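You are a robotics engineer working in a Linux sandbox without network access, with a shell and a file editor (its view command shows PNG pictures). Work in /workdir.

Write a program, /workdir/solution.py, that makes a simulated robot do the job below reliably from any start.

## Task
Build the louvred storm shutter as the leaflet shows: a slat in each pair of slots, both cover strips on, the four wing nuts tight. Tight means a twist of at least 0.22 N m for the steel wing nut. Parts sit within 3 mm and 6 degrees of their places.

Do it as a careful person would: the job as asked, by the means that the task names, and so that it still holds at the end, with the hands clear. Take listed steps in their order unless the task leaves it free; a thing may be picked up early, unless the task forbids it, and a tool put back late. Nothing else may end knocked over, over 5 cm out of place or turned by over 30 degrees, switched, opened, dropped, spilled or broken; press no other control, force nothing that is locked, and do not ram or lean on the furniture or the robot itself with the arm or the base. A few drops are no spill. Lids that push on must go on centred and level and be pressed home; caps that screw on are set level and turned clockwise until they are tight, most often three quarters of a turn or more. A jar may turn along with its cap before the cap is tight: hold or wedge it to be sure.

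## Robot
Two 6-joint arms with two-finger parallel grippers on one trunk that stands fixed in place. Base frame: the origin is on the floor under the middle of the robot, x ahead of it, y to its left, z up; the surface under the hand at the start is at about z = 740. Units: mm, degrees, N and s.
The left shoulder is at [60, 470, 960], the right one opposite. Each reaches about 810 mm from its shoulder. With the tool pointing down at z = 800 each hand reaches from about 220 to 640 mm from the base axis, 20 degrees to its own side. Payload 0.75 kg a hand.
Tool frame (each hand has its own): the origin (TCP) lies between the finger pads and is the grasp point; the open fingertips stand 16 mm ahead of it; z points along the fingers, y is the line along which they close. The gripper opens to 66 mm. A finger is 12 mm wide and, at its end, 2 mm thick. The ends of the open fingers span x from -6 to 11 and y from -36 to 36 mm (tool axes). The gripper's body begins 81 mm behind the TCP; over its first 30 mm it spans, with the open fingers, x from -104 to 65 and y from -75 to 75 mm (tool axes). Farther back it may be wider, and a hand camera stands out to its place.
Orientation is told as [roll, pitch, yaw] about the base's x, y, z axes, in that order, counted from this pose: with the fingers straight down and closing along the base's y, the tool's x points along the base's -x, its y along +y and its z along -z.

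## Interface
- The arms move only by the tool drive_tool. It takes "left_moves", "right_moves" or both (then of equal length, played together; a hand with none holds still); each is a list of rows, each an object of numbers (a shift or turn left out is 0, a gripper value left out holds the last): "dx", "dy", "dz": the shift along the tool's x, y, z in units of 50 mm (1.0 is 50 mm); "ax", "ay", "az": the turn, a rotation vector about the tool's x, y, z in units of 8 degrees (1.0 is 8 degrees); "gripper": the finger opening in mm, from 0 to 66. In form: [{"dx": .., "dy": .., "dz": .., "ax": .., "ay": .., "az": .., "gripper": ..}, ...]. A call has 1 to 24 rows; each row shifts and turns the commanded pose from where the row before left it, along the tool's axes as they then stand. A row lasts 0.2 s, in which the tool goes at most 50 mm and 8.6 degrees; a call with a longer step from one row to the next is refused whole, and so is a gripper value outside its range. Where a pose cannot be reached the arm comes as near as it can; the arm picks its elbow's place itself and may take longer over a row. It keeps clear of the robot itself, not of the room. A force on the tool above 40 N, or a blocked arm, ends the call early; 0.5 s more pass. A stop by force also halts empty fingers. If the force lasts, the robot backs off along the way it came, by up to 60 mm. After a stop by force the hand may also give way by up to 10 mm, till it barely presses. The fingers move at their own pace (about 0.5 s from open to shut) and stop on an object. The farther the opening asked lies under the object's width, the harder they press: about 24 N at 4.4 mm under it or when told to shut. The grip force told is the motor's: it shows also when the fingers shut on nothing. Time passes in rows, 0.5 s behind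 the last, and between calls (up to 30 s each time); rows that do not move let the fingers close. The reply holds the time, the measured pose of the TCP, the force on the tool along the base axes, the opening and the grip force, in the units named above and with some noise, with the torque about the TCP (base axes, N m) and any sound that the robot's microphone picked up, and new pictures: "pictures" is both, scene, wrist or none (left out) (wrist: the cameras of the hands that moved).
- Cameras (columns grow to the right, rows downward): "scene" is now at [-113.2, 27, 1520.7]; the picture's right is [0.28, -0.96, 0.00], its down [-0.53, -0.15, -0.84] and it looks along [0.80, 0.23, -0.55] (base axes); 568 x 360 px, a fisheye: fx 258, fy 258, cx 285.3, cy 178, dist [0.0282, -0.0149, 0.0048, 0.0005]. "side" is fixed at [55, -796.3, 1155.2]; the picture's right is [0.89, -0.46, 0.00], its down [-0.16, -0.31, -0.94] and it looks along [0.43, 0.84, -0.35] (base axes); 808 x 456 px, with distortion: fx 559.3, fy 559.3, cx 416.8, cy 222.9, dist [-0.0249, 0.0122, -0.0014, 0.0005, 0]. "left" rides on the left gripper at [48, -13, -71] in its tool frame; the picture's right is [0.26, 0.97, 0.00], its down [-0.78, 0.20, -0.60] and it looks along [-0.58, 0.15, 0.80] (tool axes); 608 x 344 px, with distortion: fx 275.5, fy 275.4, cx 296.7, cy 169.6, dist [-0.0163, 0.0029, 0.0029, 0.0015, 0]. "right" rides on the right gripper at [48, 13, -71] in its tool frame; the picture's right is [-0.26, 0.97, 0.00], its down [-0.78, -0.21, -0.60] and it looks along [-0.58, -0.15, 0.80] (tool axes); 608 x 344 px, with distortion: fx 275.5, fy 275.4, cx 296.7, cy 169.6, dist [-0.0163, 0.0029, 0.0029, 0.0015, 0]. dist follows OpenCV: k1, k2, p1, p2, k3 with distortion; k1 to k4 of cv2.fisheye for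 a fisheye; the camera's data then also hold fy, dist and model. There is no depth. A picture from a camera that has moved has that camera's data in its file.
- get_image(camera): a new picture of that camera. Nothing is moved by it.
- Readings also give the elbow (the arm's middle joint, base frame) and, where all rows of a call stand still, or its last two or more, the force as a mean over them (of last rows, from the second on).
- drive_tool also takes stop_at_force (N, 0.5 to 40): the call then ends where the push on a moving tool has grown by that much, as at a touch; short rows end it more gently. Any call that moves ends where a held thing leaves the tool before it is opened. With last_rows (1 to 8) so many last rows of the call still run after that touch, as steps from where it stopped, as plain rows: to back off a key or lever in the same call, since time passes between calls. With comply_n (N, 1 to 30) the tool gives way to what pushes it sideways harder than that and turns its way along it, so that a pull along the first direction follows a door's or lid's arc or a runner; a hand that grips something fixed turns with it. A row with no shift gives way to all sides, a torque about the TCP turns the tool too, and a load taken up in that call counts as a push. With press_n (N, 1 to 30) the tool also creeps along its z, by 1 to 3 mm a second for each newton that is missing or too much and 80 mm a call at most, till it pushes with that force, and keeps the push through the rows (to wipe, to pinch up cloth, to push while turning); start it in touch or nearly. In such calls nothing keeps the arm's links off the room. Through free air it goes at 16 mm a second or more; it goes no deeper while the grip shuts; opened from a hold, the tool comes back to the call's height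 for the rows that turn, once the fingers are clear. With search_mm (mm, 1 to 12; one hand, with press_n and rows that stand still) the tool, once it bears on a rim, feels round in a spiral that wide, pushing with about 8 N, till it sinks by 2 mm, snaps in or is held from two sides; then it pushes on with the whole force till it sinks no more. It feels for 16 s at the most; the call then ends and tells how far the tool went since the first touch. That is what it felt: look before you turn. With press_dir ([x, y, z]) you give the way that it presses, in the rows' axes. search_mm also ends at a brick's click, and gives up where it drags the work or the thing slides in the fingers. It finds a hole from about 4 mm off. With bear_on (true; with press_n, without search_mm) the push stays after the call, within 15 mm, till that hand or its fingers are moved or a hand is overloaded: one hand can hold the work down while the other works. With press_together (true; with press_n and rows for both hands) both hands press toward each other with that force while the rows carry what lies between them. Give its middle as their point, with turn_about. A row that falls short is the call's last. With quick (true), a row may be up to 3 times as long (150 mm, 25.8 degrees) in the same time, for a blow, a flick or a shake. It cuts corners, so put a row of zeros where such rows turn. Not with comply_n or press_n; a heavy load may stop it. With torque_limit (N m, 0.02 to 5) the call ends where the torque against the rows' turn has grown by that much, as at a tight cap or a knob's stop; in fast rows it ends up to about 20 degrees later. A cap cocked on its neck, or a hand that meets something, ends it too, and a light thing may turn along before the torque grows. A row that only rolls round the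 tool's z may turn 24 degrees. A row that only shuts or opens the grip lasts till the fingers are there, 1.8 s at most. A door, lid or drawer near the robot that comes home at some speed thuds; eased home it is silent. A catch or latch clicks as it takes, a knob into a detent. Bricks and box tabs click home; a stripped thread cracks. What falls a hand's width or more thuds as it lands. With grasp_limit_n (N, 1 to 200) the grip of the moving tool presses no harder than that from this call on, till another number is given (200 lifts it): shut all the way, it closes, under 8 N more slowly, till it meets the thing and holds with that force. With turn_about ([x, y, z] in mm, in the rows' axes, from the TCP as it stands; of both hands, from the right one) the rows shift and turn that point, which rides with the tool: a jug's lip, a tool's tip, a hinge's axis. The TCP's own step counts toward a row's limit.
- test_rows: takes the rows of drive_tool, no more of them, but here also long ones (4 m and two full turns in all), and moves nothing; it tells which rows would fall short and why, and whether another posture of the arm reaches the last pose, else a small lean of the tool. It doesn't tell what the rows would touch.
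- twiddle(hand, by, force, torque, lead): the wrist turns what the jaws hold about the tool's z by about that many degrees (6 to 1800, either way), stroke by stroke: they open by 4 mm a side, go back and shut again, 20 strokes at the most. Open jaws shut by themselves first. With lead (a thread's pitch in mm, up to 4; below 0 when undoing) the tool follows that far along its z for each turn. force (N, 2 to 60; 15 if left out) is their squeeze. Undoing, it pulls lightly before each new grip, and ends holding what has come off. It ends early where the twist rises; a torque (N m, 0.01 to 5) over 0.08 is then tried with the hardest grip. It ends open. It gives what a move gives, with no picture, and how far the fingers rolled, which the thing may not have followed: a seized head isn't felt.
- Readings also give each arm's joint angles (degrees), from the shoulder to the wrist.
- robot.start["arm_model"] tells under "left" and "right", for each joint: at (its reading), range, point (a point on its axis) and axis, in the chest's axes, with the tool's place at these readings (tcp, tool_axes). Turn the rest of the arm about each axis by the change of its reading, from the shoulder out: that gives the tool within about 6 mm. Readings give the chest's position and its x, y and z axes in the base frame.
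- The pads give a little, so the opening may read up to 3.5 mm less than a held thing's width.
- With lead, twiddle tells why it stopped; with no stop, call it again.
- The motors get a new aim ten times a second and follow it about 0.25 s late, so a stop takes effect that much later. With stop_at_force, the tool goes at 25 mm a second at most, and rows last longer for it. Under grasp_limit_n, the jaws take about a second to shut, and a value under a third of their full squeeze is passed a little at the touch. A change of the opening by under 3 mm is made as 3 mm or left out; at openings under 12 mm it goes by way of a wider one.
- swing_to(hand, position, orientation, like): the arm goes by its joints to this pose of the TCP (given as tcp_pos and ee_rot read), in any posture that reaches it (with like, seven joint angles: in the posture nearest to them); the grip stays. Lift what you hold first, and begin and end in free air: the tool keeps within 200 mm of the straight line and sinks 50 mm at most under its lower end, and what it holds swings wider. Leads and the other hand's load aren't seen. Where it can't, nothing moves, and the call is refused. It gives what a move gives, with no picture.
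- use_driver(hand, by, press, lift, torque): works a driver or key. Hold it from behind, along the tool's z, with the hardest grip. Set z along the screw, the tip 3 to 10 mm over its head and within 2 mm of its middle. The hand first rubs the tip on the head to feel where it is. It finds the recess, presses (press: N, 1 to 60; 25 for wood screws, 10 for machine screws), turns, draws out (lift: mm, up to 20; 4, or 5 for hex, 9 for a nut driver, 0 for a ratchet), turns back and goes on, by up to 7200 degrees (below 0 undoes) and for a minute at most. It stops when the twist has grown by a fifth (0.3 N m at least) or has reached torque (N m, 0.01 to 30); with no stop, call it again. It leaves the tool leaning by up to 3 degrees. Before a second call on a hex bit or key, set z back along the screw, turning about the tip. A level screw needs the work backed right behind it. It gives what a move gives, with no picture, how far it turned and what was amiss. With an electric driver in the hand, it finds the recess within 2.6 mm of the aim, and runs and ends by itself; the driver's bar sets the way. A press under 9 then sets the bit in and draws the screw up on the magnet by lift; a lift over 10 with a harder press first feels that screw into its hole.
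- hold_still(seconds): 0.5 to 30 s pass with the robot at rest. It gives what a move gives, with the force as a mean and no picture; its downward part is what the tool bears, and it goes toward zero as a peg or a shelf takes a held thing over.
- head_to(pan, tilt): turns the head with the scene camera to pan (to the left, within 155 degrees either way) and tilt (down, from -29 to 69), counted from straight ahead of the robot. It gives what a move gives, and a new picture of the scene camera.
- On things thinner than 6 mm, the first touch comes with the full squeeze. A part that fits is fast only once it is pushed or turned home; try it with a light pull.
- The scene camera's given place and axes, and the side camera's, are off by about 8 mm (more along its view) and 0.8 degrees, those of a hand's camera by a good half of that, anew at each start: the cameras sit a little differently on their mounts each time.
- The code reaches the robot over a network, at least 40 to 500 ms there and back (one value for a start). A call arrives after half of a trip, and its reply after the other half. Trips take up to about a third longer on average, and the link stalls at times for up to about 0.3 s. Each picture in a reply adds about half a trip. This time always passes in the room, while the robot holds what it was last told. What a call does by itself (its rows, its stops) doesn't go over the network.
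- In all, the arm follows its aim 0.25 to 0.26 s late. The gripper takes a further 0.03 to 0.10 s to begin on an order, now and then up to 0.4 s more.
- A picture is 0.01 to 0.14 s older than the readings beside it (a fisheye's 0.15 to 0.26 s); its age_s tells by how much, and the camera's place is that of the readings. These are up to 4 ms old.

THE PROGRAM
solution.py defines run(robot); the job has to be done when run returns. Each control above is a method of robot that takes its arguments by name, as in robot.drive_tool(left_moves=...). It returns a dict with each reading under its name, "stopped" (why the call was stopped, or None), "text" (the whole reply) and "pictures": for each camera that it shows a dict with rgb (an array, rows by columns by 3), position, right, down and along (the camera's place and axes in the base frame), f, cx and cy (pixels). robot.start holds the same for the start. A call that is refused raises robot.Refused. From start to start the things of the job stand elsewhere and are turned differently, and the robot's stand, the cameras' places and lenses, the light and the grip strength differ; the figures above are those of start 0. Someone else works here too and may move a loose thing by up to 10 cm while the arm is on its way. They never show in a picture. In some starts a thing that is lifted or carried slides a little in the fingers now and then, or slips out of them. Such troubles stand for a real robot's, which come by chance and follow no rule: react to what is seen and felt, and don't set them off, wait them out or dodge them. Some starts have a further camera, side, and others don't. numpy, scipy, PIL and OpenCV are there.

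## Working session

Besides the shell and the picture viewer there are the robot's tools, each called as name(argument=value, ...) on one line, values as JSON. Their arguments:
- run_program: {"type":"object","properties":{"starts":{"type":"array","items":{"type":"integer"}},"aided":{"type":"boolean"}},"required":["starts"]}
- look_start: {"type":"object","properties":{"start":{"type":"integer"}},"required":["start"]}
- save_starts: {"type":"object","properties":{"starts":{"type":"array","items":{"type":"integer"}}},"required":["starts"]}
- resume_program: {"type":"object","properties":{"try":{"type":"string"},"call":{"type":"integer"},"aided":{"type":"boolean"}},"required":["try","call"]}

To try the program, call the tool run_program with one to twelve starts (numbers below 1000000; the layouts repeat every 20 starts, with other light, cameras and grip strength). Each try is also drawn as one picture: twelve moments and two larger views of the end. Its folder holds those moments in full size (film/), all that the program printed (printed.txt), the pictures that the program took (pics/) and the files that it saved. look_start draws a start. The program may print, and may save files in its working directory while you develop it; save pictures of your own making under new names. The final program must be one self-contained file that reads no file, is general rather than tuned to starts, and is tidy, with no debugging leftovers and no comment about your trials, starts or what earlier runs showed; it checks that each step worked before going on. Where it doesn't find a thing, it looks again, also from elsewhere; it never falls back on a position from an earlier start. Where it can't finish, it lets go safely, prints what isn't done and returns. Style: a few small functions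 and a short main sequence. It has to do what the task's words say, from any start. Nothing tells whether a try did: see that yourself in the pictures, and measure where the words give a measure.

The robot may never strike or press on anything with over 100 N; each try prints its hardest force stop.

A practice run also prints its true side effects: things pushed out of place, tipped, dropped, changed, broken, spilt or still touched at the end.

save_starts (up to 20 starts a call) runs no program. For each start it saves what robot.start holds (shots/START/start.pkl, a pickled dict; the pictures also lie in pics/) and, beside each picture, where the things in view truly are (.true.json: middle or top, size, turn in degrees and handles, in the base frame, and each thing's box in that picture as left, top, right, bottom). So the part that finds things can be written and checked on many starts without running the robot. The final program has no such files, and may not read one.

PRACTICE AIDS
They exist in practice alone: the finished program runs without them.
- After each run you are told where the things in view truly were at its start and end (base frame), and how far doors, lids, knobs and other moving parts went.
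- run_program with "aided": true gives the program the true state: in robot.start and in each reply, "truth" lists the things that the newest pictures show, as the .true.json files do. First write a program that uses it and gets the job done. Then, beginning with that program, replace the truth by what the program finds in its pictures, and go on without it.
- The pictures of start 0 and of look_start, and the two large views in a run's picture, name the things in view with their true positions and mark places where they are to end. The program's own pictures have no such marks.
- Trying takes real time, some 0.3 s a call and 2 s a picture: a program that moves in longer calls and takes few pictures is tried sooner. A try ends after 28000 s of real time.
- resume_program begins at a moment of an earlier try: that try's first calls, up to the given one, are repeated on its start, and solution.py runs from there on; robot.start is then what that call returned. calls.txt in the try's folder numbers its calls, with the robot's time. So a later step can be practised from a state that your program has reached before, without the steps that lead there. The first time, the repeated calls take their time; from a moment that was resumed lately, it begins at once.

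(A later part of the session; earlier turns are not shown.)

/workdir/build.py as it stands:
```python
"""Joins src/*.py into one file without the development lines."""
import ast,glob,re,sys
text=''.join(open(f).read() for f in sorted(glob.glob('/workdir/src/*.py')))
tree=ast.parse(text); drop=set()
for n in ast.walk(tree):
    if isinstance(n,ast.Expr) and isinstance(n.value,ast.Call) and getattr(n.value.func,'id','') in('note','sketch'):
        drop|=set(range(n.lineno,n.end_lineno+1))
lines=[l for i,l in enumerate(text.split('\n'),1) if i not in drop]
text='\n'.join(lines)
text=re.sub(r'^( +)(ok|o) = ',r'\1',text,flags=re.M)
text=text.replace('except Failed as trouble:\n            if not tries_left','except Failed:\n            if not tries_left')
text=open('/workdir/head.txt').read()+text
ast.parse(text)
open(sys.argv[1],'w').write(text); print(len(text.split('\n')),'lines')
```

```bash
cd /workdir && wc -l solution.py && export OMP_NUM_THREADS=1 OPENBLAS_NUM_THREADS=1 && python build.py /tmp/check.py && cmp /tmp/check.py solution.py && echo same && python -c "import solution; print('ok')" && grep -n "open(\|pickle\|import " solution.py
```

```text
1603 solution.py
1604 lines
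same
ok
6:import contextlib
7:import copy
8:import functools
9:import itertools
10:from collections import namedtuple
12:import cv2
13:import numpy as np
14:from numpy.linalg import inv, norm
15:from scipy.optimize import least_squares
574:    def open(self):
970:        arm.open()
1000:                    arm.open()
1151:    arm.open()
```

run_program(starts=[80,81,82,83,84,85,86,87,88,89,90,91], aided=false)

```text
start 80: the program ran to its end; ended at 3616 s after 1770 calls; force stops 0; side effects: none; picture: runs/041_start80/film.png
truly, at the start (base frame, mm): white louvre slat middle [446.0, 522.0, 772.0], turned -60.0 degrees; white louvre slat middle [460.0, 499.0, 772.0], turned -60.0 degrees; white louvre slat middle [473.0, 475.0, 772.0], turned -60.0 degrees; white louvre slat middle [487.0, 452.0, 772.0], turned -60.0 degrees; white louvre slat middle [500.0, 428.0, 772.0], turned -60.0 degrees; white louvre slat middle [513.0, 405.0, 772.0], turned -60.0 degrees; white louvre slat middle [527.0, 381.0, 772.0], turned -60.0 degrees; white louvre slat middle [540.0, 358.0, 772.0], turned -60.0 degrees; yellow cover strip middle [480.0, -153.0, 746.0], turned -4.0 degrees; yellow cover strip middle [485.0, -220.0, 746.0], turned 0.0 degrees; steel wing nut middle [555.0, -291.0, 750.0], turned -10.0 degrees; steel wing nut middle [505.0, -411.0, 750.0], turned 129.0 degrees; steel wing nut middle [320.0, -339.0, 750.0], turned 15.0 degrees; steel wing nut middle [314.0, -274.0, 750.0], turned 142.0 degrees; teal shutter frame middle [490.0, 100.0, 772.0], turned -90.0 degrees; wooden slat holder middle [493.0, 440.0, 751.0], turned -60.0 degrees
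truly, at the end (base frame, mm): white louvre slat middle [489.0, 226.0, 763.0], turned 90.0 degrees; white louvre slat middle [490.0, 190.0, 763.0], turned 90.0 degrees; white louvre slat middle [490.0, 10.0, 763.0], turned 90.0 degrees; white louvre slat middle [489.0, 82.0, 763.0], turned 90.0 degrees; white louvre slat middle [489.0, 154.0, 763.0], turned -90.0 degrees; white louvre slat middle [489.0, 118.0, 763.0], turned 90.0 degrees; white louvre slat middle [489.0, 46.0, 763.0], turned -90.0 degrees; white louvre slat middle [489.0, -26.0, 763.0], turned -90.0 degrees; yellow cover strip middle [598.0, 101.0, 790.0], turned 90.0 degrees; yellow cover strip middle [382.0, 100.0, 790.0], turned 90.0 degrees; steel wing nut middle [382.0, 220.0, 806.0], turned -3.0 degrees; steel wing nut middle [598.0, 221.0, 806.0], turned -159.0 degrees; steel wing nut middle [382.0, -20.0, 806.0], turned -65.0 degrees; steel wing nut middle [598.0, -19.0, 806.0], turned 34.0 degrees; wooden slat holder middle [491.0, 442.0, 751.0], turned -60.0 degrees
A try has failed: the slat does not enter its slots.
The shutter is built.

start 81: the program ran to its end; ended at 2939 s after 1629 calls; force stops 0; side effects: none; picture: runs/041_start81/film.png
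truly, at the start (base frame, mm): white louvre slat middle [443.0, 564.0, 772.0], turned -58.0 degrees; white louvre slat middle [458.0, 541.0, 772.0], turned -58.0 degrees; white louvre slat middle [472.0, 518.0, 772.0], turned -58.0 degrees; white louvre slat middle [486.0, 495.0, 772.0], turned -58.0 degrees; white louvre slat middle [500.0, 472.0, 772.0], turned -58.0 degrees; white louvre slat middle [515.0, 449.0, 772.0], turned -58.0 degrees; white louvre slat middle [529.0, 426.0, 772.0], turned -58.0 degrees; white louvre slat middle [543.0, 403.0, 772.0], turned -58.0 degrees; yellow cover strip middle [447.0, -148.0, 746.0], turned 1.0 degrees; yellow cover strip middle [502.0, -238.0, 746.0], turned 0.0 degrees; steel wing nut middle [452.0, -303.0, 750.0], turned -101.0 degrees; steel wing nut middle [283.0, -219.0, 750.0], turned 73.0 degrees; steel wing nut middle [592.0, -310.0, 750.0], turned -173.0 degrees; steel wing nut middle [239.0, -243.0, 750.0], turned 99.0 degrees; teal shutter frame middle [440.0, 100.0, 772.0], turned -90.0 degrees; wooden slat holder middle [493.0, 483.0, 751.0], turned -58.0 degrees
truly, at the end (base frame, mm): white louvre slat middle [439.0, 190.0, 763.0], turned 90.0 degrees; white louvre slat middle [439.0, 154.0, 763.0], turned 90.0 degrees; white louvre slat middle [439.0, -26.0, 763.0], turned 90.0 degrees; white louvre slat middle [439.0, 46.0, 763.0], turned 90.0 degrees; white louvre slat middle [439.0, 82.0, 763.0], turned 90.0 degrees; white louvre slat middle [440.0, 226.0, 763.0], turned 90.0 degrees; white louvre slat middle [439.0, 118.0, 763.0], turned 90.0 degrees; white louvre slat middle [439.0, 10.0, 763.0], turned 90.0 degrees; yellow cover strip middle [548.0, 101.0, 790.0], turned 90.0 degrees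; yellow cover strip middle [332.0, 101.0, 790.0], turned -90.0 degrees; steel wing nut middle [548.0, 220.0, 806.0], turned 171.0 degrees; steel wing nut middle [332.0, 221.0, 806.0], turned -145.0 degrees; steel wing nut middle [548.0, -20.0, 806.0], turned -143.0 degrees; steel wing nut middle [332.0, -19.0, 806.0], turned -45.0 degrees; wooden slat holder middle [492.0, 485.0, 751.0], turned -59.0 degrees
A try has failed: the cover strip has slipped out of the fingers.
A try has failed: the cover strip does not go onto its studs.
The shutter is built.

start 82: the program ran to its end; ended at 3341 s after 1840 calls; force stops 0; side effects: none; picture: runs/041_start82/film.png
truly, at the start (base frame, mm): white louvre slat middle [509.0, 407.0, 772.0], turned -101.0 degrees; white louvre slat middle [504.0, 380.0, 772.0], turned -101.0 degrees; white louvre slat middle [498.0, 354.0, 772.0], turned -101.0 degrees; white louvre slat middle [493.0, 327.0, 772.0], turned -101.0 degrees; white louvre slat middle [488.0, 301.0, 772.0], turned -101.0 degrees; white louvre slat middle [482.0, 274.0, 772.0], turned -101.0 degrees; white louvre slat middle [477.0, 248.0, 772.0], turned -101.0 degrees; white louvre slat middle [472.0, 221.0, 772.0], turned -101.0 degrees; yellow cover strip middle [535.0, -300.0, 746.0], turned 0.0 degrees; yellow cover strip middle [514.0, -363.0, 746.0], turned 2.0 degrees; steel wing nut middle [621.0, -447.0, 750.0], turned 29.0 degrees; steel wing nut middle [483.0, -260.0, 750.0], turned -178.0 degrees; steel wing nut middle [507.0, -580.0, 750.0], turned 113.0 degrees; steel wing nut middle [553.0, -462.0, 750.0], turned -67.0 degrees; teal shutter frame middle [540.0, -50.0, 772.0], turned -90.0 degrees; wooden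 slat holder middle [490.0, 314.0, 751.0], turned -101.0 degrees
truly, at the end (base frame, mm): white louvre slat middle [539.0, 4.0, 763.0], turned 90.0 degrees; white louvre slat middle [541.0, 76.0, 763.0], turned 90.0 degrees; white louvre slat middle [540.0, 40.0, 763.0], turned 90.0 degrees; white louvre slat middle [540.0, -32.0, 763.0], turned 90.0 degrees; white louvre slat middle [540.0, -68.0, 763.0], turned 90.0 degrees; white louvre slat middle [540.0, -104.0, 763.0], turned 90.0 degrees; white louvre slat middle [541.0, -140.0, 763.0], turned -90.0 degrees; white louvre slat middle [540.0, -176.0, 763.0], turned 90.0 degrees; yellow cover strip middle [648.0, -49.0, 790.0], turned 90.0 degrees; yellow cover strip middle [433.0, -50.0, 790.0], turned -90.0 degrees; steel wing nut middle [432.0, -170.0, 806.0], turned 118.0 degrees; steel wing nut middle [432.0, 70.0, 806.0], turned -129.0 degrees; steel wing nut middle [648.0, -170.0, 806.0], turned 35.0 degrees
A try has failed: the slat does not enter its slots.
The shutter is built.

start 83: the program ran to its end; ended at 3183 s after 1745 calls; force stops 0; side effects: none; picture: runs/041_start83/film.png
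truly, at the start (base frame, mm): white louvre slat middle [399.0, 505.0, 772.0], turned -98.0 degrees; white louvre slat middle [395.0, 478.0, 772.0], turned -98.0 degrees; white louvre slat middle [391.0, 451.0, 772.0], turned -98.0 degrees; white louvre slat middle [387.0, 425.0, 772.0], turned -98.0 degrees; white louvre slat middle [383.0, 398.0, 772.0], turned -98.0 degrees; white louvre slat middle [379.0, 371.0, 772.0], turned -98.0 degrees; white louvre slat middle [375.0, 344.0, 772.0], turned -98.0 degrees; white louvre slat middle [371.0, 318.0, 772.0], turned -98.0 degrees; yellow cover strip middle [419.0, -199.0, 746.0], turned 4.0 degrees; yellow cover strip middle [433.0, -278.0, 746.0], turned 2.0 degrees; steel wing nut middle [309.0, -433.0, 750.0], turned 30.0 degrees; steel wing nut middle [425.0, -369.0, 750.0], turned 56.0 degrees; steel wing nut middle [560.0, -363.0, 750.0], turned -101.0 degrees; steel wing nut middle [333.0, -371.0, 750.0], turned 129.0 degrees; teal shutter frame middle [440.0, 50.0, 772.0], turned -90.0 degrees; wooden slat holder middle [385.0, 411.0, 751.0], turned -98.0 degrees
truly, at the end (base frame, mm): white louvre slat middle [439.0, 103.0, 763.0], turned -90.0 degrees; white louvre slat middle [439.0, 31.0, 763.0], turned 90.0 degrees; white louvre slat middle [439.0, -41.0, 763.0], turned -90.0 degrees; white louvre slat middle [438.0, 175.0, 763.0], turned 90.0 degrees; white louvre slat middle [439.0, -77.0, 763.0], turned 90.0 degrees; white louvre slat middle [439.0, -5.0, 763.0], turned -90.0 degrees; white louvre slat middle [439.0, 67.0, 763.0], turned 90.0 degrees; white louvre slat middle [439.0, 139.0, 763.0], turned 90.0 degrees; yellow cover strip middle [331.0, 49.0, 790.0], turned -90.0 degrees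; yellow cover strip middle [547.0, 49.0, 790.0], turned -90.0 degrees; steel wing nut middle [331.0, 169.0, 806.0], turned -13.0 degrees; steel wing nut middle [547.0, 170.0, 806.0], turned 175.0 degrees; steel wing nut middle [548.0, -70.0, 806.0], turned 53.0 degrees; steel wing nut middle [332.0, -71.0, 806.0], turned 138.0 degrees; wooden slat holder middle [385.0, 411.0, 751.0], turned -98.0 degrees
A try has failed: the wing nut has slipped out of the fingers.
A try has failed: the fingers miss the wing nut.
The shutter is built.

start 84: the program ran to its end; ended at 2858 s after 1467 calls; force stops 0; side effects: none; picture: runs/041_start84/film.png
truly, at the start (base frame, mm): white louvre slat middle [364.0, 506.0, 772.0], turned -80.0 degrees; white louvre slat middle [368.0, 479.0, 772.0], turned -80.0 degrees; white louvre slat middle [373.0, 452.0, 772.0], turned -80.0 degrees; white louvre slat middle [378.0, 426.0, 772.0], turned -80.0 degrees; white louvre slat middle [383.0, 399.0, 772.0], turned -80.0 degrees; white louvre slat middle [388.0, 373.0, 772.0], turned -80.0 degrees; white louvre slat middle [393.0, 346.0, 772.0], turned -80.0 degrees; white louvre slat middle [397.0, 320.0, 772.0], turned -80.0 degrees; yellow cover strip middle [393.0, -199.0, 746.0], turned -5.0 degrees; yellow cover strip middle [474.0, -282.0, 746.0], turned 3.0 degrees; steel wing nut middle [509.0, -443.0, 750.0], turned -49.0 degrees; steel wing nut middle [475.0, -368.0, 750.0], turned 113.0 degrees; steel wing nut middle [227.0, -375.0, 750.0], turned -100.0 degrees; steel wing nut middle [223.0, -282.0, 750.0], turned -170.0 degrees; teal shutter frame middle [390.0, 50.0, 772.0], turned -90.0 degrees; wooden slat holder middle [381.0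, 413.0, 751.0], turned -80.0 degrees
truly, at the end (base frame, mm): white louvre slat middle [389.0, -76.0, 763.0], turned 90.0 degrees; white louvre slat middle [390.0, -40.0, 763.0], turned -90.0 degrees; white louvre slat middle [390.0, -4.0, 763.0], turned -90.0 degrees; white louvre slat middle [390.0, 32.0, 763.0], turned 90.0 degrees; white louvre slat middle [390.0, 68.0, 763.0], turned -90.0 degrees; white louvre slat middle [389.0, 104.0, 763.0], turned -90.0 degrees; white louvre slat middle [389.0, 140.0, 763.0], turned 90.0 degrees; white louvre slat middle [389.0, 176.0, 763.0], turned 90.0 degrees; yellow cover strip middle [498.0, 51.0, 790.0], turned -90.0 degrees; yellow cover strip middle [282.0, 50.0, 790.0], turned -90.0 degrees; steel wing nut middle [498.0, 170.0, 806.0], turned 36.0 degrees; steel wing nut middle [498.0, -70.0, 806.0], turned 96.0 degrees; steel wing nut middle [282.0, -70.0, 806.0], turned -47.0 degrees; steel wing nut middle [282.0, 170.0, 806.0], turned 73.0 degrees; wooden slat holder middle [380.0, 413.0, 751.0], turned -80.0 degrees
A try has failed: the wing nut is no longer where it was.
The shutter is built.

start 85: the program ran to its end; ended at 2978 s after 1495 calls; force stops 0; side effects: none; picture: runs/041_start85/film.png
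truly, at the start (base frame, mm): white louvre slat middle [439.0, 369.0, 772.0], turned -57.0 degrees; white louvre slat middle [454.0, 346.0, 772.0], turned -57.0 degrees; white louvre slat middle [469.0, 324.0, 772.0], turned -57.0 degrees; white louvre slat middle [484.0, 301.0, 772.0], turned -57.0 degrees; white louvre slat middle [498.0, 279.0, 772.0], turned -57.0 degrees; white louvre slat middle [513.0, 256.0, 772.0], turned -57.0 degrees; white louvre slat middle [528.0, 234.0, 772.0], turned -57.0 degrees; white louvre slat middle [543.0, 211.0, 772.0], turned -57.0 degrees; yellow cover strip middle [432.0, -304.0, 746.0], turned -2.0 degrees; yellow cover strip middle [430.0, -364.0, 746.0], turned 1.0 degrees; steel wing nut middle [471.0, -546.0, 750.0], turned -161.0 degrees; steel wing nut middle [643.0, -537.0, 750.0], turned 0.0 degrees; steel wing nut middle [384.0, -468.0, 750.0], turned 32.0 degrees; steel wing nut middle [297.0, -440.0, 750.0], turned -106.0 degrees; teal shutter frame middle [440.0, -50.0, 772.0], turned -90.0 degrees; wooden slat holder middle [491.0, 290.0, 751.0], turned -57.0 degrees
truly, at the end (base frame, mm): white louvre slat middle [439.0, -68.0, 763.0], turned 90.0 degrees; white louvre slat middle [439.0, -32.0, 763.0], turned -90.0 degrees; white louvre slat middle [439.0, 40.0, 763.0], turned 90.0 degrees; white louvre slat middle [439.0, 76.0, 763.0], turned -90.0 degrees; white louvre slat middle [439.0, 4.0, 763.0], turned 90.0 degrees; white louvre slat middle [439.0, -104.0, 763.0], turned -90.0 degrees; white louvre slat middle [440.0, -140.0, 763.0], turned -90.0 degrees; white louvre slat middle [440.0, -176.0, 763.0], turned -90.0 degrees; yellow cover strip middle [332.0, -50.0, 790.0], turned 90.0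 degrees; yellow cover strip middle [548.0, -49.0, 790.0], turned -90.0 degrees; steel wing nut middle [548.0, 70.0, 806.0], turned 135.0 degrees; steel wing nut middle [332.0, 71.0, 806.0], turned 73.0 degrees; steel wing nut middle [547.0, -170.0, 806.0], turned 150.0 degrees; steel wing nut middle [331.0, -169.0, 806.0], turned -93.0 degrees
A try has failed: the slat does not enter its slots.
A try has failed: the slat does not enter its slots.
The shutter is built.

start 86: the program ran to its end; ended at 3451 s after 1692 calls; force stops 0; side effects: none; picture: runs/041_start86/film.png
truly, at the start (base frame, mm): white louvre slat middle [578.0, 367.0, 772.0], turned -105.0 degrees; white louvre slat middle [571.0, 341.0, 772.0], turned -105.0 degrees; white louvre slat middle [564.0, 315.0, 772.0], turned -105.0 degrees; white louvre slat middle [556.0, 289.0, 772.0], turned -105.0 degrees; white louvre slat middle [549.0, 263.0, 772.0], turned -105.0 degrees; white louvre slat middle [542.0, 237.0, 772.0], turned -105.0 degrees; white louvre slat middle [535.0, 211.0, 772.0], turned -105.0 degrees; white louvre slat middle [528.0, 185.0, 772.0], turned -105.0 degrees; yellow cover strip middle [611.0, -352.0, 746.0], turned -2.0 degrees; yellow cover strip middle [496.0, -417.0, 746.0], turned -2.0 degrees; steel wing nut middle [505.0, -615.0, 750.0], turned -119.0 degrees; steel wing nut middle [596.0, -594.0, 750.0], turned -130.0 degrees; steel wing nut middle [314.0, -195.0, 750.0], turned -140.0 degrees; steel wing nut middle [750.0, -461.0, 750.0], turned -81.0 degrees; teal shutter frame middle [490.0, -100.0, 772.0], turned -90.0 degrees; wooden slat holder middle [553.0, 276.0, 751.0], turned -105.0 degrees
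truly, at the end (base frame, mm): white louvre slat middle [490.0, -46.0, 763.0], turned 90.0 degrees; white louvre slat middle [489.0, 26.0, 763.0], turned 90.0 degrees; white louvre slat middle [489.0, -10.0, 763.0], turned 90.0 degrees; white louvre slat middle [490.0, -82.0, 763.0], turned 90.0 degrees; white louvre slat middle [491.0, -118.0, 763.0], turned -90.0 degrees; white louvre slat middle [491.0, -154.0, 763.0], turned 90.0 degrees; white louvre slat middle [491.0, -190.0, 763.0], turned 90.0 degrees; white louvre slat middle [490.0, -226.0, 763.0], turned -90.0 degrees; yellow cover strip middle [382.0, -100.0, 790.0], turned 90.0 degrees; yellow cover strip middle [598.0, -99.0, 790.0], turned -90.0 degrees; steel wing nut middle [598.0, -220.0, 806.0], turned 161.0 degrees; steel wing nut middle [382.0, 20.0, 806.0], turned -166.0 degrees; steel wing nut middle [598.0, 20.0, 806.0], turned 132.0 degrees; steel wing nut middle [382.0, -220.0, 806.0], turned -148.0 degrees
A try has failed: the wing nut has slipped out of the fingers.
The shutter is built.

start 87: the program ran to its end; ended at 3004 s after 1834 calls; force stops 0; side effects: none; picture: runs/041_start87/film.png
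truly, at the start (base frame, mm): white louvre slat middle [495.0, 331.0, 772.0], turned -87.0 degrees; white louvre slat middle [496.0, 304.0, 772.0], turned -87.0 degrees; white louvre slat middle [498.0, 277.0, 772.0], turned -87.0 degrees; white louvre slat middle [499.0, 250.0, 772.0], turned -87.0 degrees; white louvre slat middle [501.0, 223.0, 772.0], turned -87.0 degrees; white louvre slat middle [502.0, 196.0, 772.0], turned -87.0 degrees; white louvre slat middle [504.0, 169.0, 772.0], turned -87.0 degrees; white louvre slat middle [505.0, 142.0, 772.0], turned -87.0 degrees; yellow cover strip middle [440.0, -364.0, 746.0], turned 0.0 degrees; yellow cover strip middle [515.0, -461.0, 746.0], turned 3.0 degrees; steel wing nut middle [330.0, -555.0, 750.0], turned -17.0 degrees; steel wing nut middle [397.0, -574.0, 750.0], turned 180.0 degrees; steel wing nut middle [502.0, -557.0, 750.0], turned 144.0 degrees; teal shutter frame middle [440.0, -100.0, 772.0], turned -90.0 degrees; wooden slat holder middle [500.0, 237.0, 751.0], turned -87.0 degrees; leaflet middle [747.0, -163.0, 873.0], turned -91.0 degrees
truly, at the end (base frame, mm): white louvre slat middle [438.0, 26.0, 763.0], turned 90.0 degrees; white louvre slat middle [440.0, -10.0, 763.0], turned 90.0 degrees; white louvre slat middle [440.0, -46.0, 763.0], turned 90.0 degrees; white louvre slat middle [440.0, -82.0, 763.0], turned 90.0 degrees; white louvre slat middle [440.0, -118.0, 763.0], turned -90.0 degrees; white louvre slat middle [440.0, -154.0, 763.0], turned -90.0 degrees; white louvre slat middle [441.0, -190.0, 763.0], turned -90.0 degrees; white louvre slat middle [440.0, -226.0, 763.0], turned -90.0 degrees; yellow cover strip middle [332.0, -100.0, 790.0], turned 90.0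 degrees; yellow cover strip middle [548.0, -99.0, 790.0], turned -90.0 degrees; steel wing nut middle [332.0, 20.0, 806.0], turned -62.0 degrees; steel wing nut middle [548.0, -220.0, 806.0], turned 100.0 degrees; steel wing nut middle [548.0, 20.0, 806.0], turned -136.0 degrees; steel wing nut middle [332.0, -220.0, 806.0], turned -58.0 degrees
A try has failed: the cover strip has slipped out of the fingers.
A try has failed: the cover strip has slipped out of the fingers.
The shutter is built.

start 88: the program ran to its end; ended at 2781 s after 1597 calls; force stops 0; side effects: none; picture: runs/041_start88/film.png
truly, at the start (base frame, mm): white louvre slat middle [365.0, 400.0, 772.0], turned -64.0 degrees; white louvre slat middle [377.0, 376.0, 772.0], turned -64.0 degrees; white louvre slat middle [389.0, 352.0, 772.0], turned -64.0 degrees; white louvre slat middle [400.0, 327.0, 772.0], turned -64.0 degrees; white louvre slat middle [412.0, 303.0, 772.0], turned -64.0 degrees; white louvre slat middle [424.0, 278.0, 772.0], turned -64.0 degrees; white louvre slat middle [435.0, 254.0, 772.0], turned -64.0 degrees; white louvre slat middle [447.0, 230.0, 772.0], turned -64.0 degrees; yellow cover strip middle [559.0, -438.0, 746.0], turned 4.0 degrees; yellow cover strip middle [450.0, -371.0, 746.0], turned 1.0 degrees; steel wing nut middle [298.0, -540.0, 750.0], turned 62.0 degrees; steel wing nut middle [288.0, -463.0, 750.0], turned 111.0 degrees; steel wing nut middle [410.0, -544.0, 750.0], turned 46.0 degrees; teal shutter frame middle [440.0, -50.0, 772.0], turned -90.0 degrees; wooden slat holder middle [406.0, 315.0, 751.0], turned -64.0 degrees
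truly, at the end (base frame, mm): white louvre slat middle [440.0, -176.0, 763.0], turned 90.0 degrees; white louvre slat middle [441.0, -140.0, 763.0], turned 90.0 degrees; white louvre slat middle [440.0, -104.0, 763.0], turned 90.0 degrees; white louvre slat middle [440.0, -68.0, 763.0], turned -90.0 degrees; white louvre slat middle [440.0, -32.0, 763.0], turned 90.0 degrees; white louvre slat middle [440.0, 4.0, 763.0], turned 90.0 degrees; white louvre slat middle [441.0, 40.0, 763.0], turned -90.0 degrees; white louvre slat middle [441.0, 76.0, 763.0], turned -90.0 degrees; yellow cover strip middle [333.0, -49.0, 790.0], turned 90.0 degrees; yellow cover strip middle [548.0, -49.0, 790.0], turned -90.0 degrees; steel wing nut middle [332.0, 70.0, 806.0], turned -160.0 degrees; steel wing nut middle [332.0, -170.0, 806.0], turned -152.0 degrees; steel wing nut middle [548.0, -170.0, 806.0], turned -100.0 degrees
A try has failed: the cover strip does not go onto its studs.
The shutter is built.

start 89: the program ran to its end; ended at 3288 s after 1877 calls; force stops 0; side effects: none; picture: runs/041_start89/film.png
truly, at the start (base frame, mm): white louvre slat middle [414.0, 559.0, 772.0], turned -90.0 degrees; white louvre slat middle [414.0, 532.0, 772.0], turned -90.0 degrees; white louvre slat middle [415.0, 505.0, 772.0], turned -90.0 degrees; white louvre slat middle [415.0, 478.0, 772.0], turned -90.0 degrees; white louvre slat middle [415.0, 451.0, 772.0], turned -90.0 degrees; white louvre slat middle [415.0, 424.0, 772.0], turned -90.0 degrees; white louvre slat middle [415.0, 397.0, 772.0], turned -90.0 degrees; white louvre slat middle [415.0, 370.0, 772.0], turned -90.0 degrees; yellow cover strip middle [504.0, -155.0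, 746.0], turned -3.0 degrees; yellow cover strip middle [501.0, -221.0, 746.0], turned 0.0 degrees; steel wing nut middle [592.0, -378.0, 750.0], turned 121.0 degrees; steel wing nut middle [432.0, -272.0, 750.0], turned 7.0 degrees; steel wing nut middle [508.0, -280.0, 750.0], turned -124.0 degrees; steel wing nut middle [397.0, -322.0, 750.0], turned 39.0 degrees; teal shutter frame middle [490.0, 100.0, 772.0], turned -90.0 degrees; wooden slat holder middle [415.0, 464.0, 751.0], turned -90.0 degrees
truly, at the end (base frame, mm): white louvre slat middle [490.0, 153.0, 763.0], turned 90.0 degrees; white louvre slat middle [490.0, 81.0, 763.0], turned 90.0 degrees; white louvre slat middle [489.0, 9.0, 763.0], turned 90.0 degrees; white louvre slat middle [488.0, 189.0, 763.0], turned 90.0 degrees; white louvre slat middle [489.0, -27.0, 763.0], turned 90.0 degrees; white louvre slat middle [489.0, 45.0, 763.0], turned -90.0 degrees; white louvre slat middle [489.0, 117.0, 763.0], turned -90.0 degrees; white louvre slat middle [489.0, 225.0, 763.0], turned 90.0 degrees; yellow cover strip middle [597.0, 100.0, 790.0], turned 90.0 degrees; yellow cover strip middle [382.0, 100.0, 790.0], turned 90.0 degrees; steel wing nut middle [597.0, -21.0, 806.0], turned -146.0 degrees; steel wing nut middle [597.0, 219.0, 806.0], turned 37.0 degrees; steel wing nut middle [381.0, 219.0, 806.0], turned 35.0 degrees; steel wing nut middle [381.0, -21.0, 806.0], turned -64.0 degrees; wooden slat holder middle [415.0, 464.0, 751.0], turned -90.0 degrees
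A try has failed: the slat does not enter its slots.
A try has failed: the wing nut has slipped out of the fingers.
The shutter is built.

start 90: the program ran to its end; ended at 2963 s after 1628 calls; force stops 0; side effects: none; picture: runs/041_start90/film.png
truly, at the start (base frame, mm): white louvre slat middle [419.0, 472.0, 772.0], turned -53.0 degrees; white louvre slat middle [435.0, 450.0, 772.0], turned -53.0 degrees; white louvre slat middle [451.0, 428.0, 772.0], turned -53.0 degrees; white louvre slat middle [467.0, 407.0, 772.0], turned -53.0 degrees; white louvre slat middle [483.0, 385.0, 772.0], turned -53.0 degrees; white louvre slat middle [499.0, 363.0, 772.0], turned -53.0 degrees; white louvre slat middle [516.0, 341.0, 772.0], turned -53.0 degrees; white louvre slat middle [532.0, 320.0, 772.0], turned -53.0 degrees; yellow cover strip middle [485.0, -199.0, 746.0], turned -2.0 degrees; yellow cover strip middle [524.0, -264.0, 746.0], turned -1.0 degrees; steel wing nut middle [658.0, -382.0, 750.0], turned -87.0 degrees; steel wing nut middle [476.0, -382.0, 750.0], turned 65.0 degrees; steel wing nut middle [356.0, -448.0, 750.0], turned -49.0 degrees; steel wing nut middle [433.0, -456.0, 750.0], turned -126.0 degrees; wooden slat holder middle [475.0, 396.0, 751.0], turned -53.0 degrees; teal shutter frame middle [490.0, 50.0, 772.0], turned -90.0 degrees
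truly, at the end (base frame, mm): white louvre slat middle [491.0, 176.0, 763.0], turned 90.0 degrees; white louvre slat middle [489.0, -76.0, 763.0], turned -90.0 degrees; white louvre slat middle [490.0, -4.0, 763.0], turned 90.0 degrees; white louvre slat middle [489.0, 32.0, 763.0], turned 90.0 degrees; white louvre slat middle [491.0, 104.0, 763.0], turned 90.0 degrees; white louvre slat middle [490.0, 140.0, 763.0], turned 90.0 degrees; white louvre slat middle [490.0, 68.0, 763.0], turned -90.0 degrees; white louvre slat middle [489.0, -40.0, 763.0], turned 90.0 degrees; yellow cover strip middle [598.0, 51.0, 790.0], turned 90.0 degrees; yellow cover strip middle [382.0, 51.0, 790.0], turned 90.0 degrees; steel wing nut middle [382.0, -69.0, 806.0], turned -64.0 degrees; steel wing nut middle [598.0, 171.0, 806.0], turned -24.0 degrees; steel wing nut middle [382.0, 171.0, 806.0], turned -127.0 degrees; steel wing nut middle [598.0, -69.0, 806.0], turned 32.0 degrees; wooden slat holder middle [474.0, 396.0, 751.0], turned -53.0 degrees
The shutter is built.

start 91: the program ran to its end; ended at 2998 s after 1647 calls; force stops 0; side effects: none; picture: runs/041_start91/film.png
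truly, at the start (base frame, mm): white louvre slat middle [379.0, 405.0, 772.0], turned -80.0 degrees; white louvre slat middle [383.0, 378.0, 772.0], turned -80.0 degrees; white louvre slat middle [388.0, 352.0, 772.0], turned -80.0 degrees; white louvre slat middle [392.0, 325.0, 772.0], turned -80.0 degrees; white louvre slat middle [397.0, 299.0, 772.0], turned -80.0 degrees; white louvre slat middle [401.0, 272.0, 772.0], turned -80.0 degrees; white louvre slat middle [405.0, 245.0, 772.0], turned -80.0 degrees; white louvre slat middle [410.0, 219.0, 772.0], turned -80.0 degrees; yellow cover strip middle [485.0, -300.0, 746.0], turned 0.0 degrees; yellow cover strip middle [614.0, -363.0, 746.0], turned 3.0 degrees; steel wing nut middle [468.0, -578.0, 750.0], turned -152.0 degrees; steel wing nut middle [619.0, -484.0, 750.0], turned 143.0 degrees; steel wing nut middle [523.0, -504.0, 750.0], turned 73.0 degrees; steel wing nut middle [389.0, -436.0, 750.0], turned 31.0 degrees; teal shutter frame middle [490.0, -50.0, 772.0], turned -90.0 degrees; wooden slat holder middle [394.0, 312.0, 751.0], turned -80.0 degrees
truly, at the end (base frame, mm): white louvre slat middle [490.0, -176.0, 763.0], turned 90.0 degrees; white louvre slat middle [490.0, -140.0, 763.0], turned -90.0 degrees; white louvre slat middle [489.0, -104.0, 763.0], turned 90.0 degrees; white louvre slat middle [489.0, -68.0, 763.0], turned -90.0 degrees; white louvre slat middle [491.0, -32.0, 763.0], turned -90.0 degrees; white louvre slat middle [489.0, 4.0, 763.0], turned -90.0 degrees; white louvre slat middle [489.0, 40.0, 763.0], turned -90.0 degrees; white louvre slat middle [489.0, 76.0, 763.0], turned -90.0 degrees; yellow cover strip middle [598.0, -49.0, 790.0], turned 90.0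 degrees; yellow cover strip middle [382.0, -49.0, 790.0], turned -90.0 degrees; steel wing nut middle [598.0, 70.0, 806.0], turned 144.0 degrees; steel wing nut middle [382.0, 70.0, 806.0], turned -112.0 degrees; steel wing nut middle [598.0, -170.0, 806.0], turned 24.0 degrees; steel wing nut middle [382.0, -170.0, 806.0], turned -56.0 degrees; wooden slat holder middle [394.0, 313.0, 751.0], turned -81.0 degrees
A try has failed: the cover strip does not go onto its studs.
The shutter is built.
```

View /workdir/runs/041_start82/film.png

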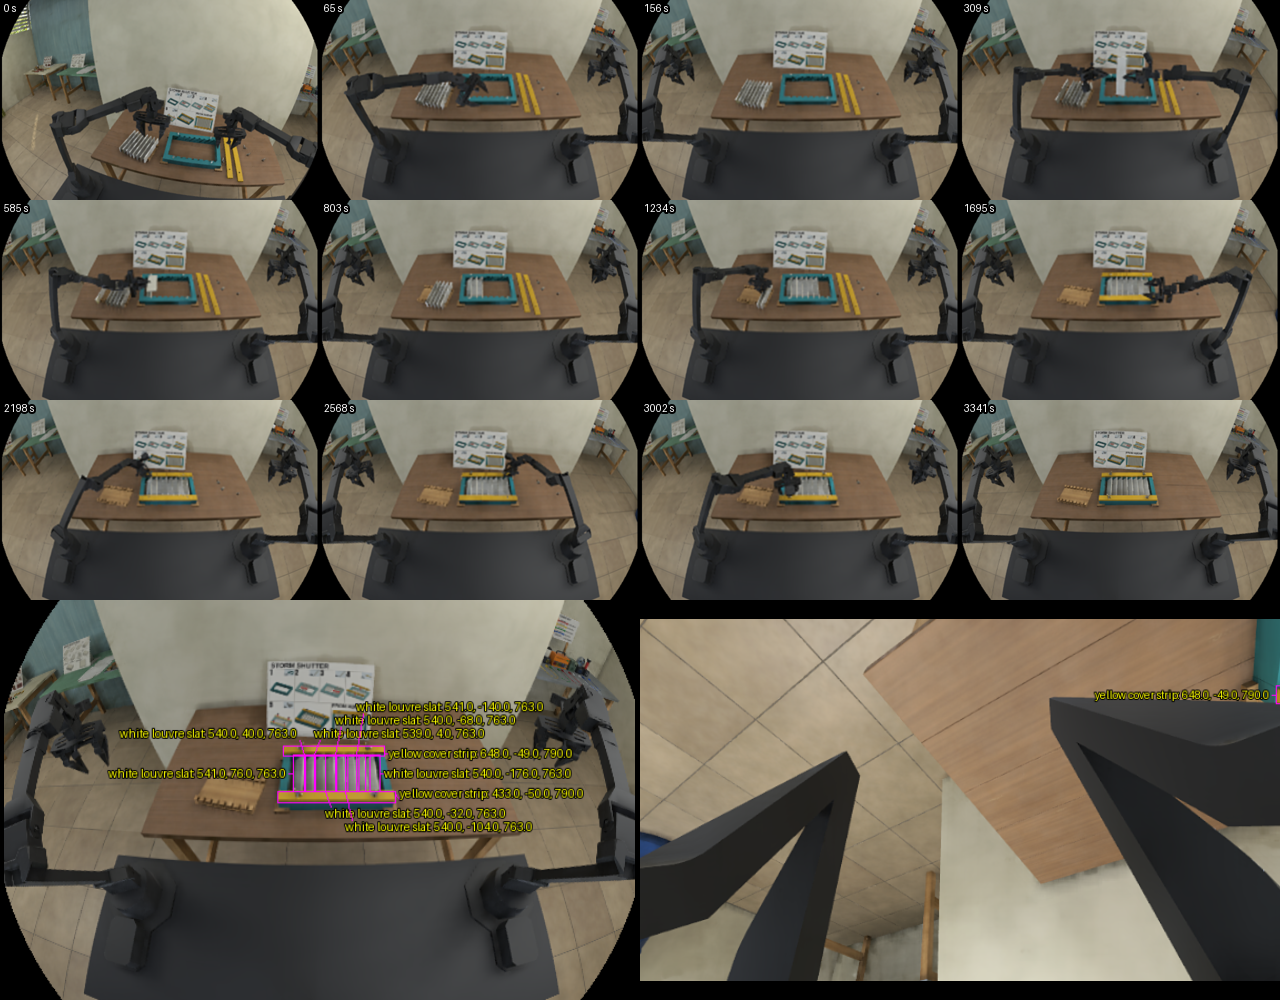

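View /workdir/runs/041_start88/film.png

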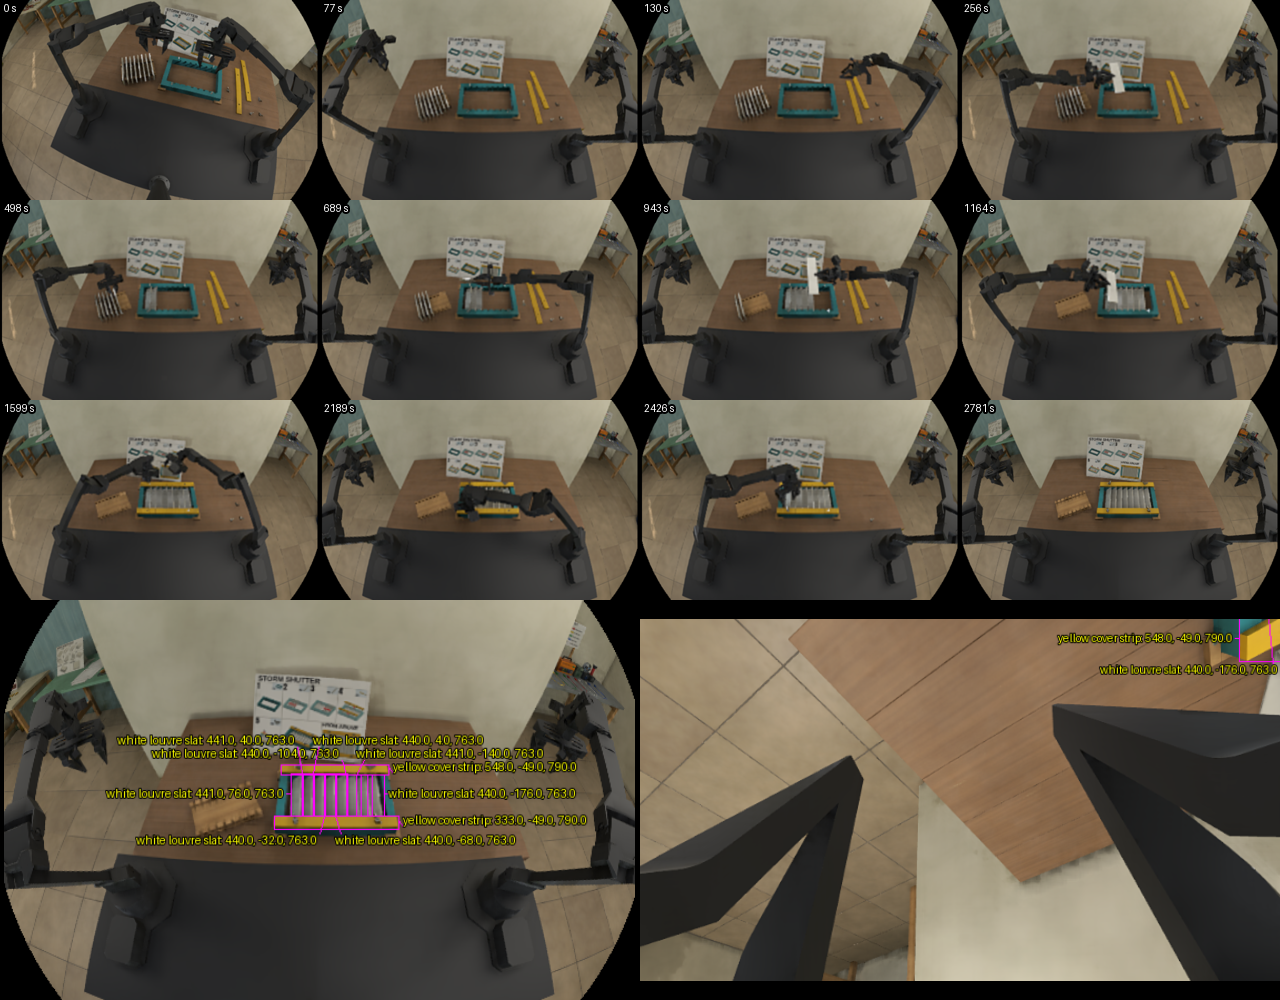

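```bash
cd /workdir && ls runs/041_start82 runs/041_start82/film && tail -5 runs/041_start82/calls.txt && cat t71.py
```

```text
runs/041_start82:
calls.txt
film
film.png
pics
printed.txt
solution.py

runs/041_start82/film:
00_0s.png
01_65s.png
02_156s.png
03_309s.png
04_585s.png
05_803s.png
06_1234s.png
07_1695s.png
08_2198s.png
09_2568s.png
10_3002s.png
11_3341s.png
1836 3330.4 s get_image
1837 3335.2 s drive_tool
1838 3336.3 s hold_still
1839 3336.5 s get_image
1840 3341.0 s drive_tool
import re,glob,sys,numpy as np
for run in sorted(glob.glob(f'runs/{sys.argv[1]}_*')):
    out=[]; tw=[]; free=[]; op=[]
    for l in open(run+'/log.txt'):
        if '  pinch' in l: tw=[]; op=[]
        m=re.search(r'swing (\d+) (\w+) \[.*?\] (\S+) (\S+) (\S+)',l)
        if m and m[2]=='False': free.append(float(m[5]))
        m=re.search(r' tw \d+ 0 \[.*?\] (\S+) (\S+) (\S+) (\S+)',l)
        if m: tw.append((float(m[3]),float(m[4]))); op.append(float(m[1]))
        if 'on stud' in l and tw:
            out.append(f'free {np.median(free or [0]):.2f}/{max(free or [0]):.2f} last '+' '.join(f'{a:.2f}|{b:.2f}' for a,b in tw[-3:])); tw=[]; free=[]
    print(run[5:]); print('\n'.join('   '+o for o in out))
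```

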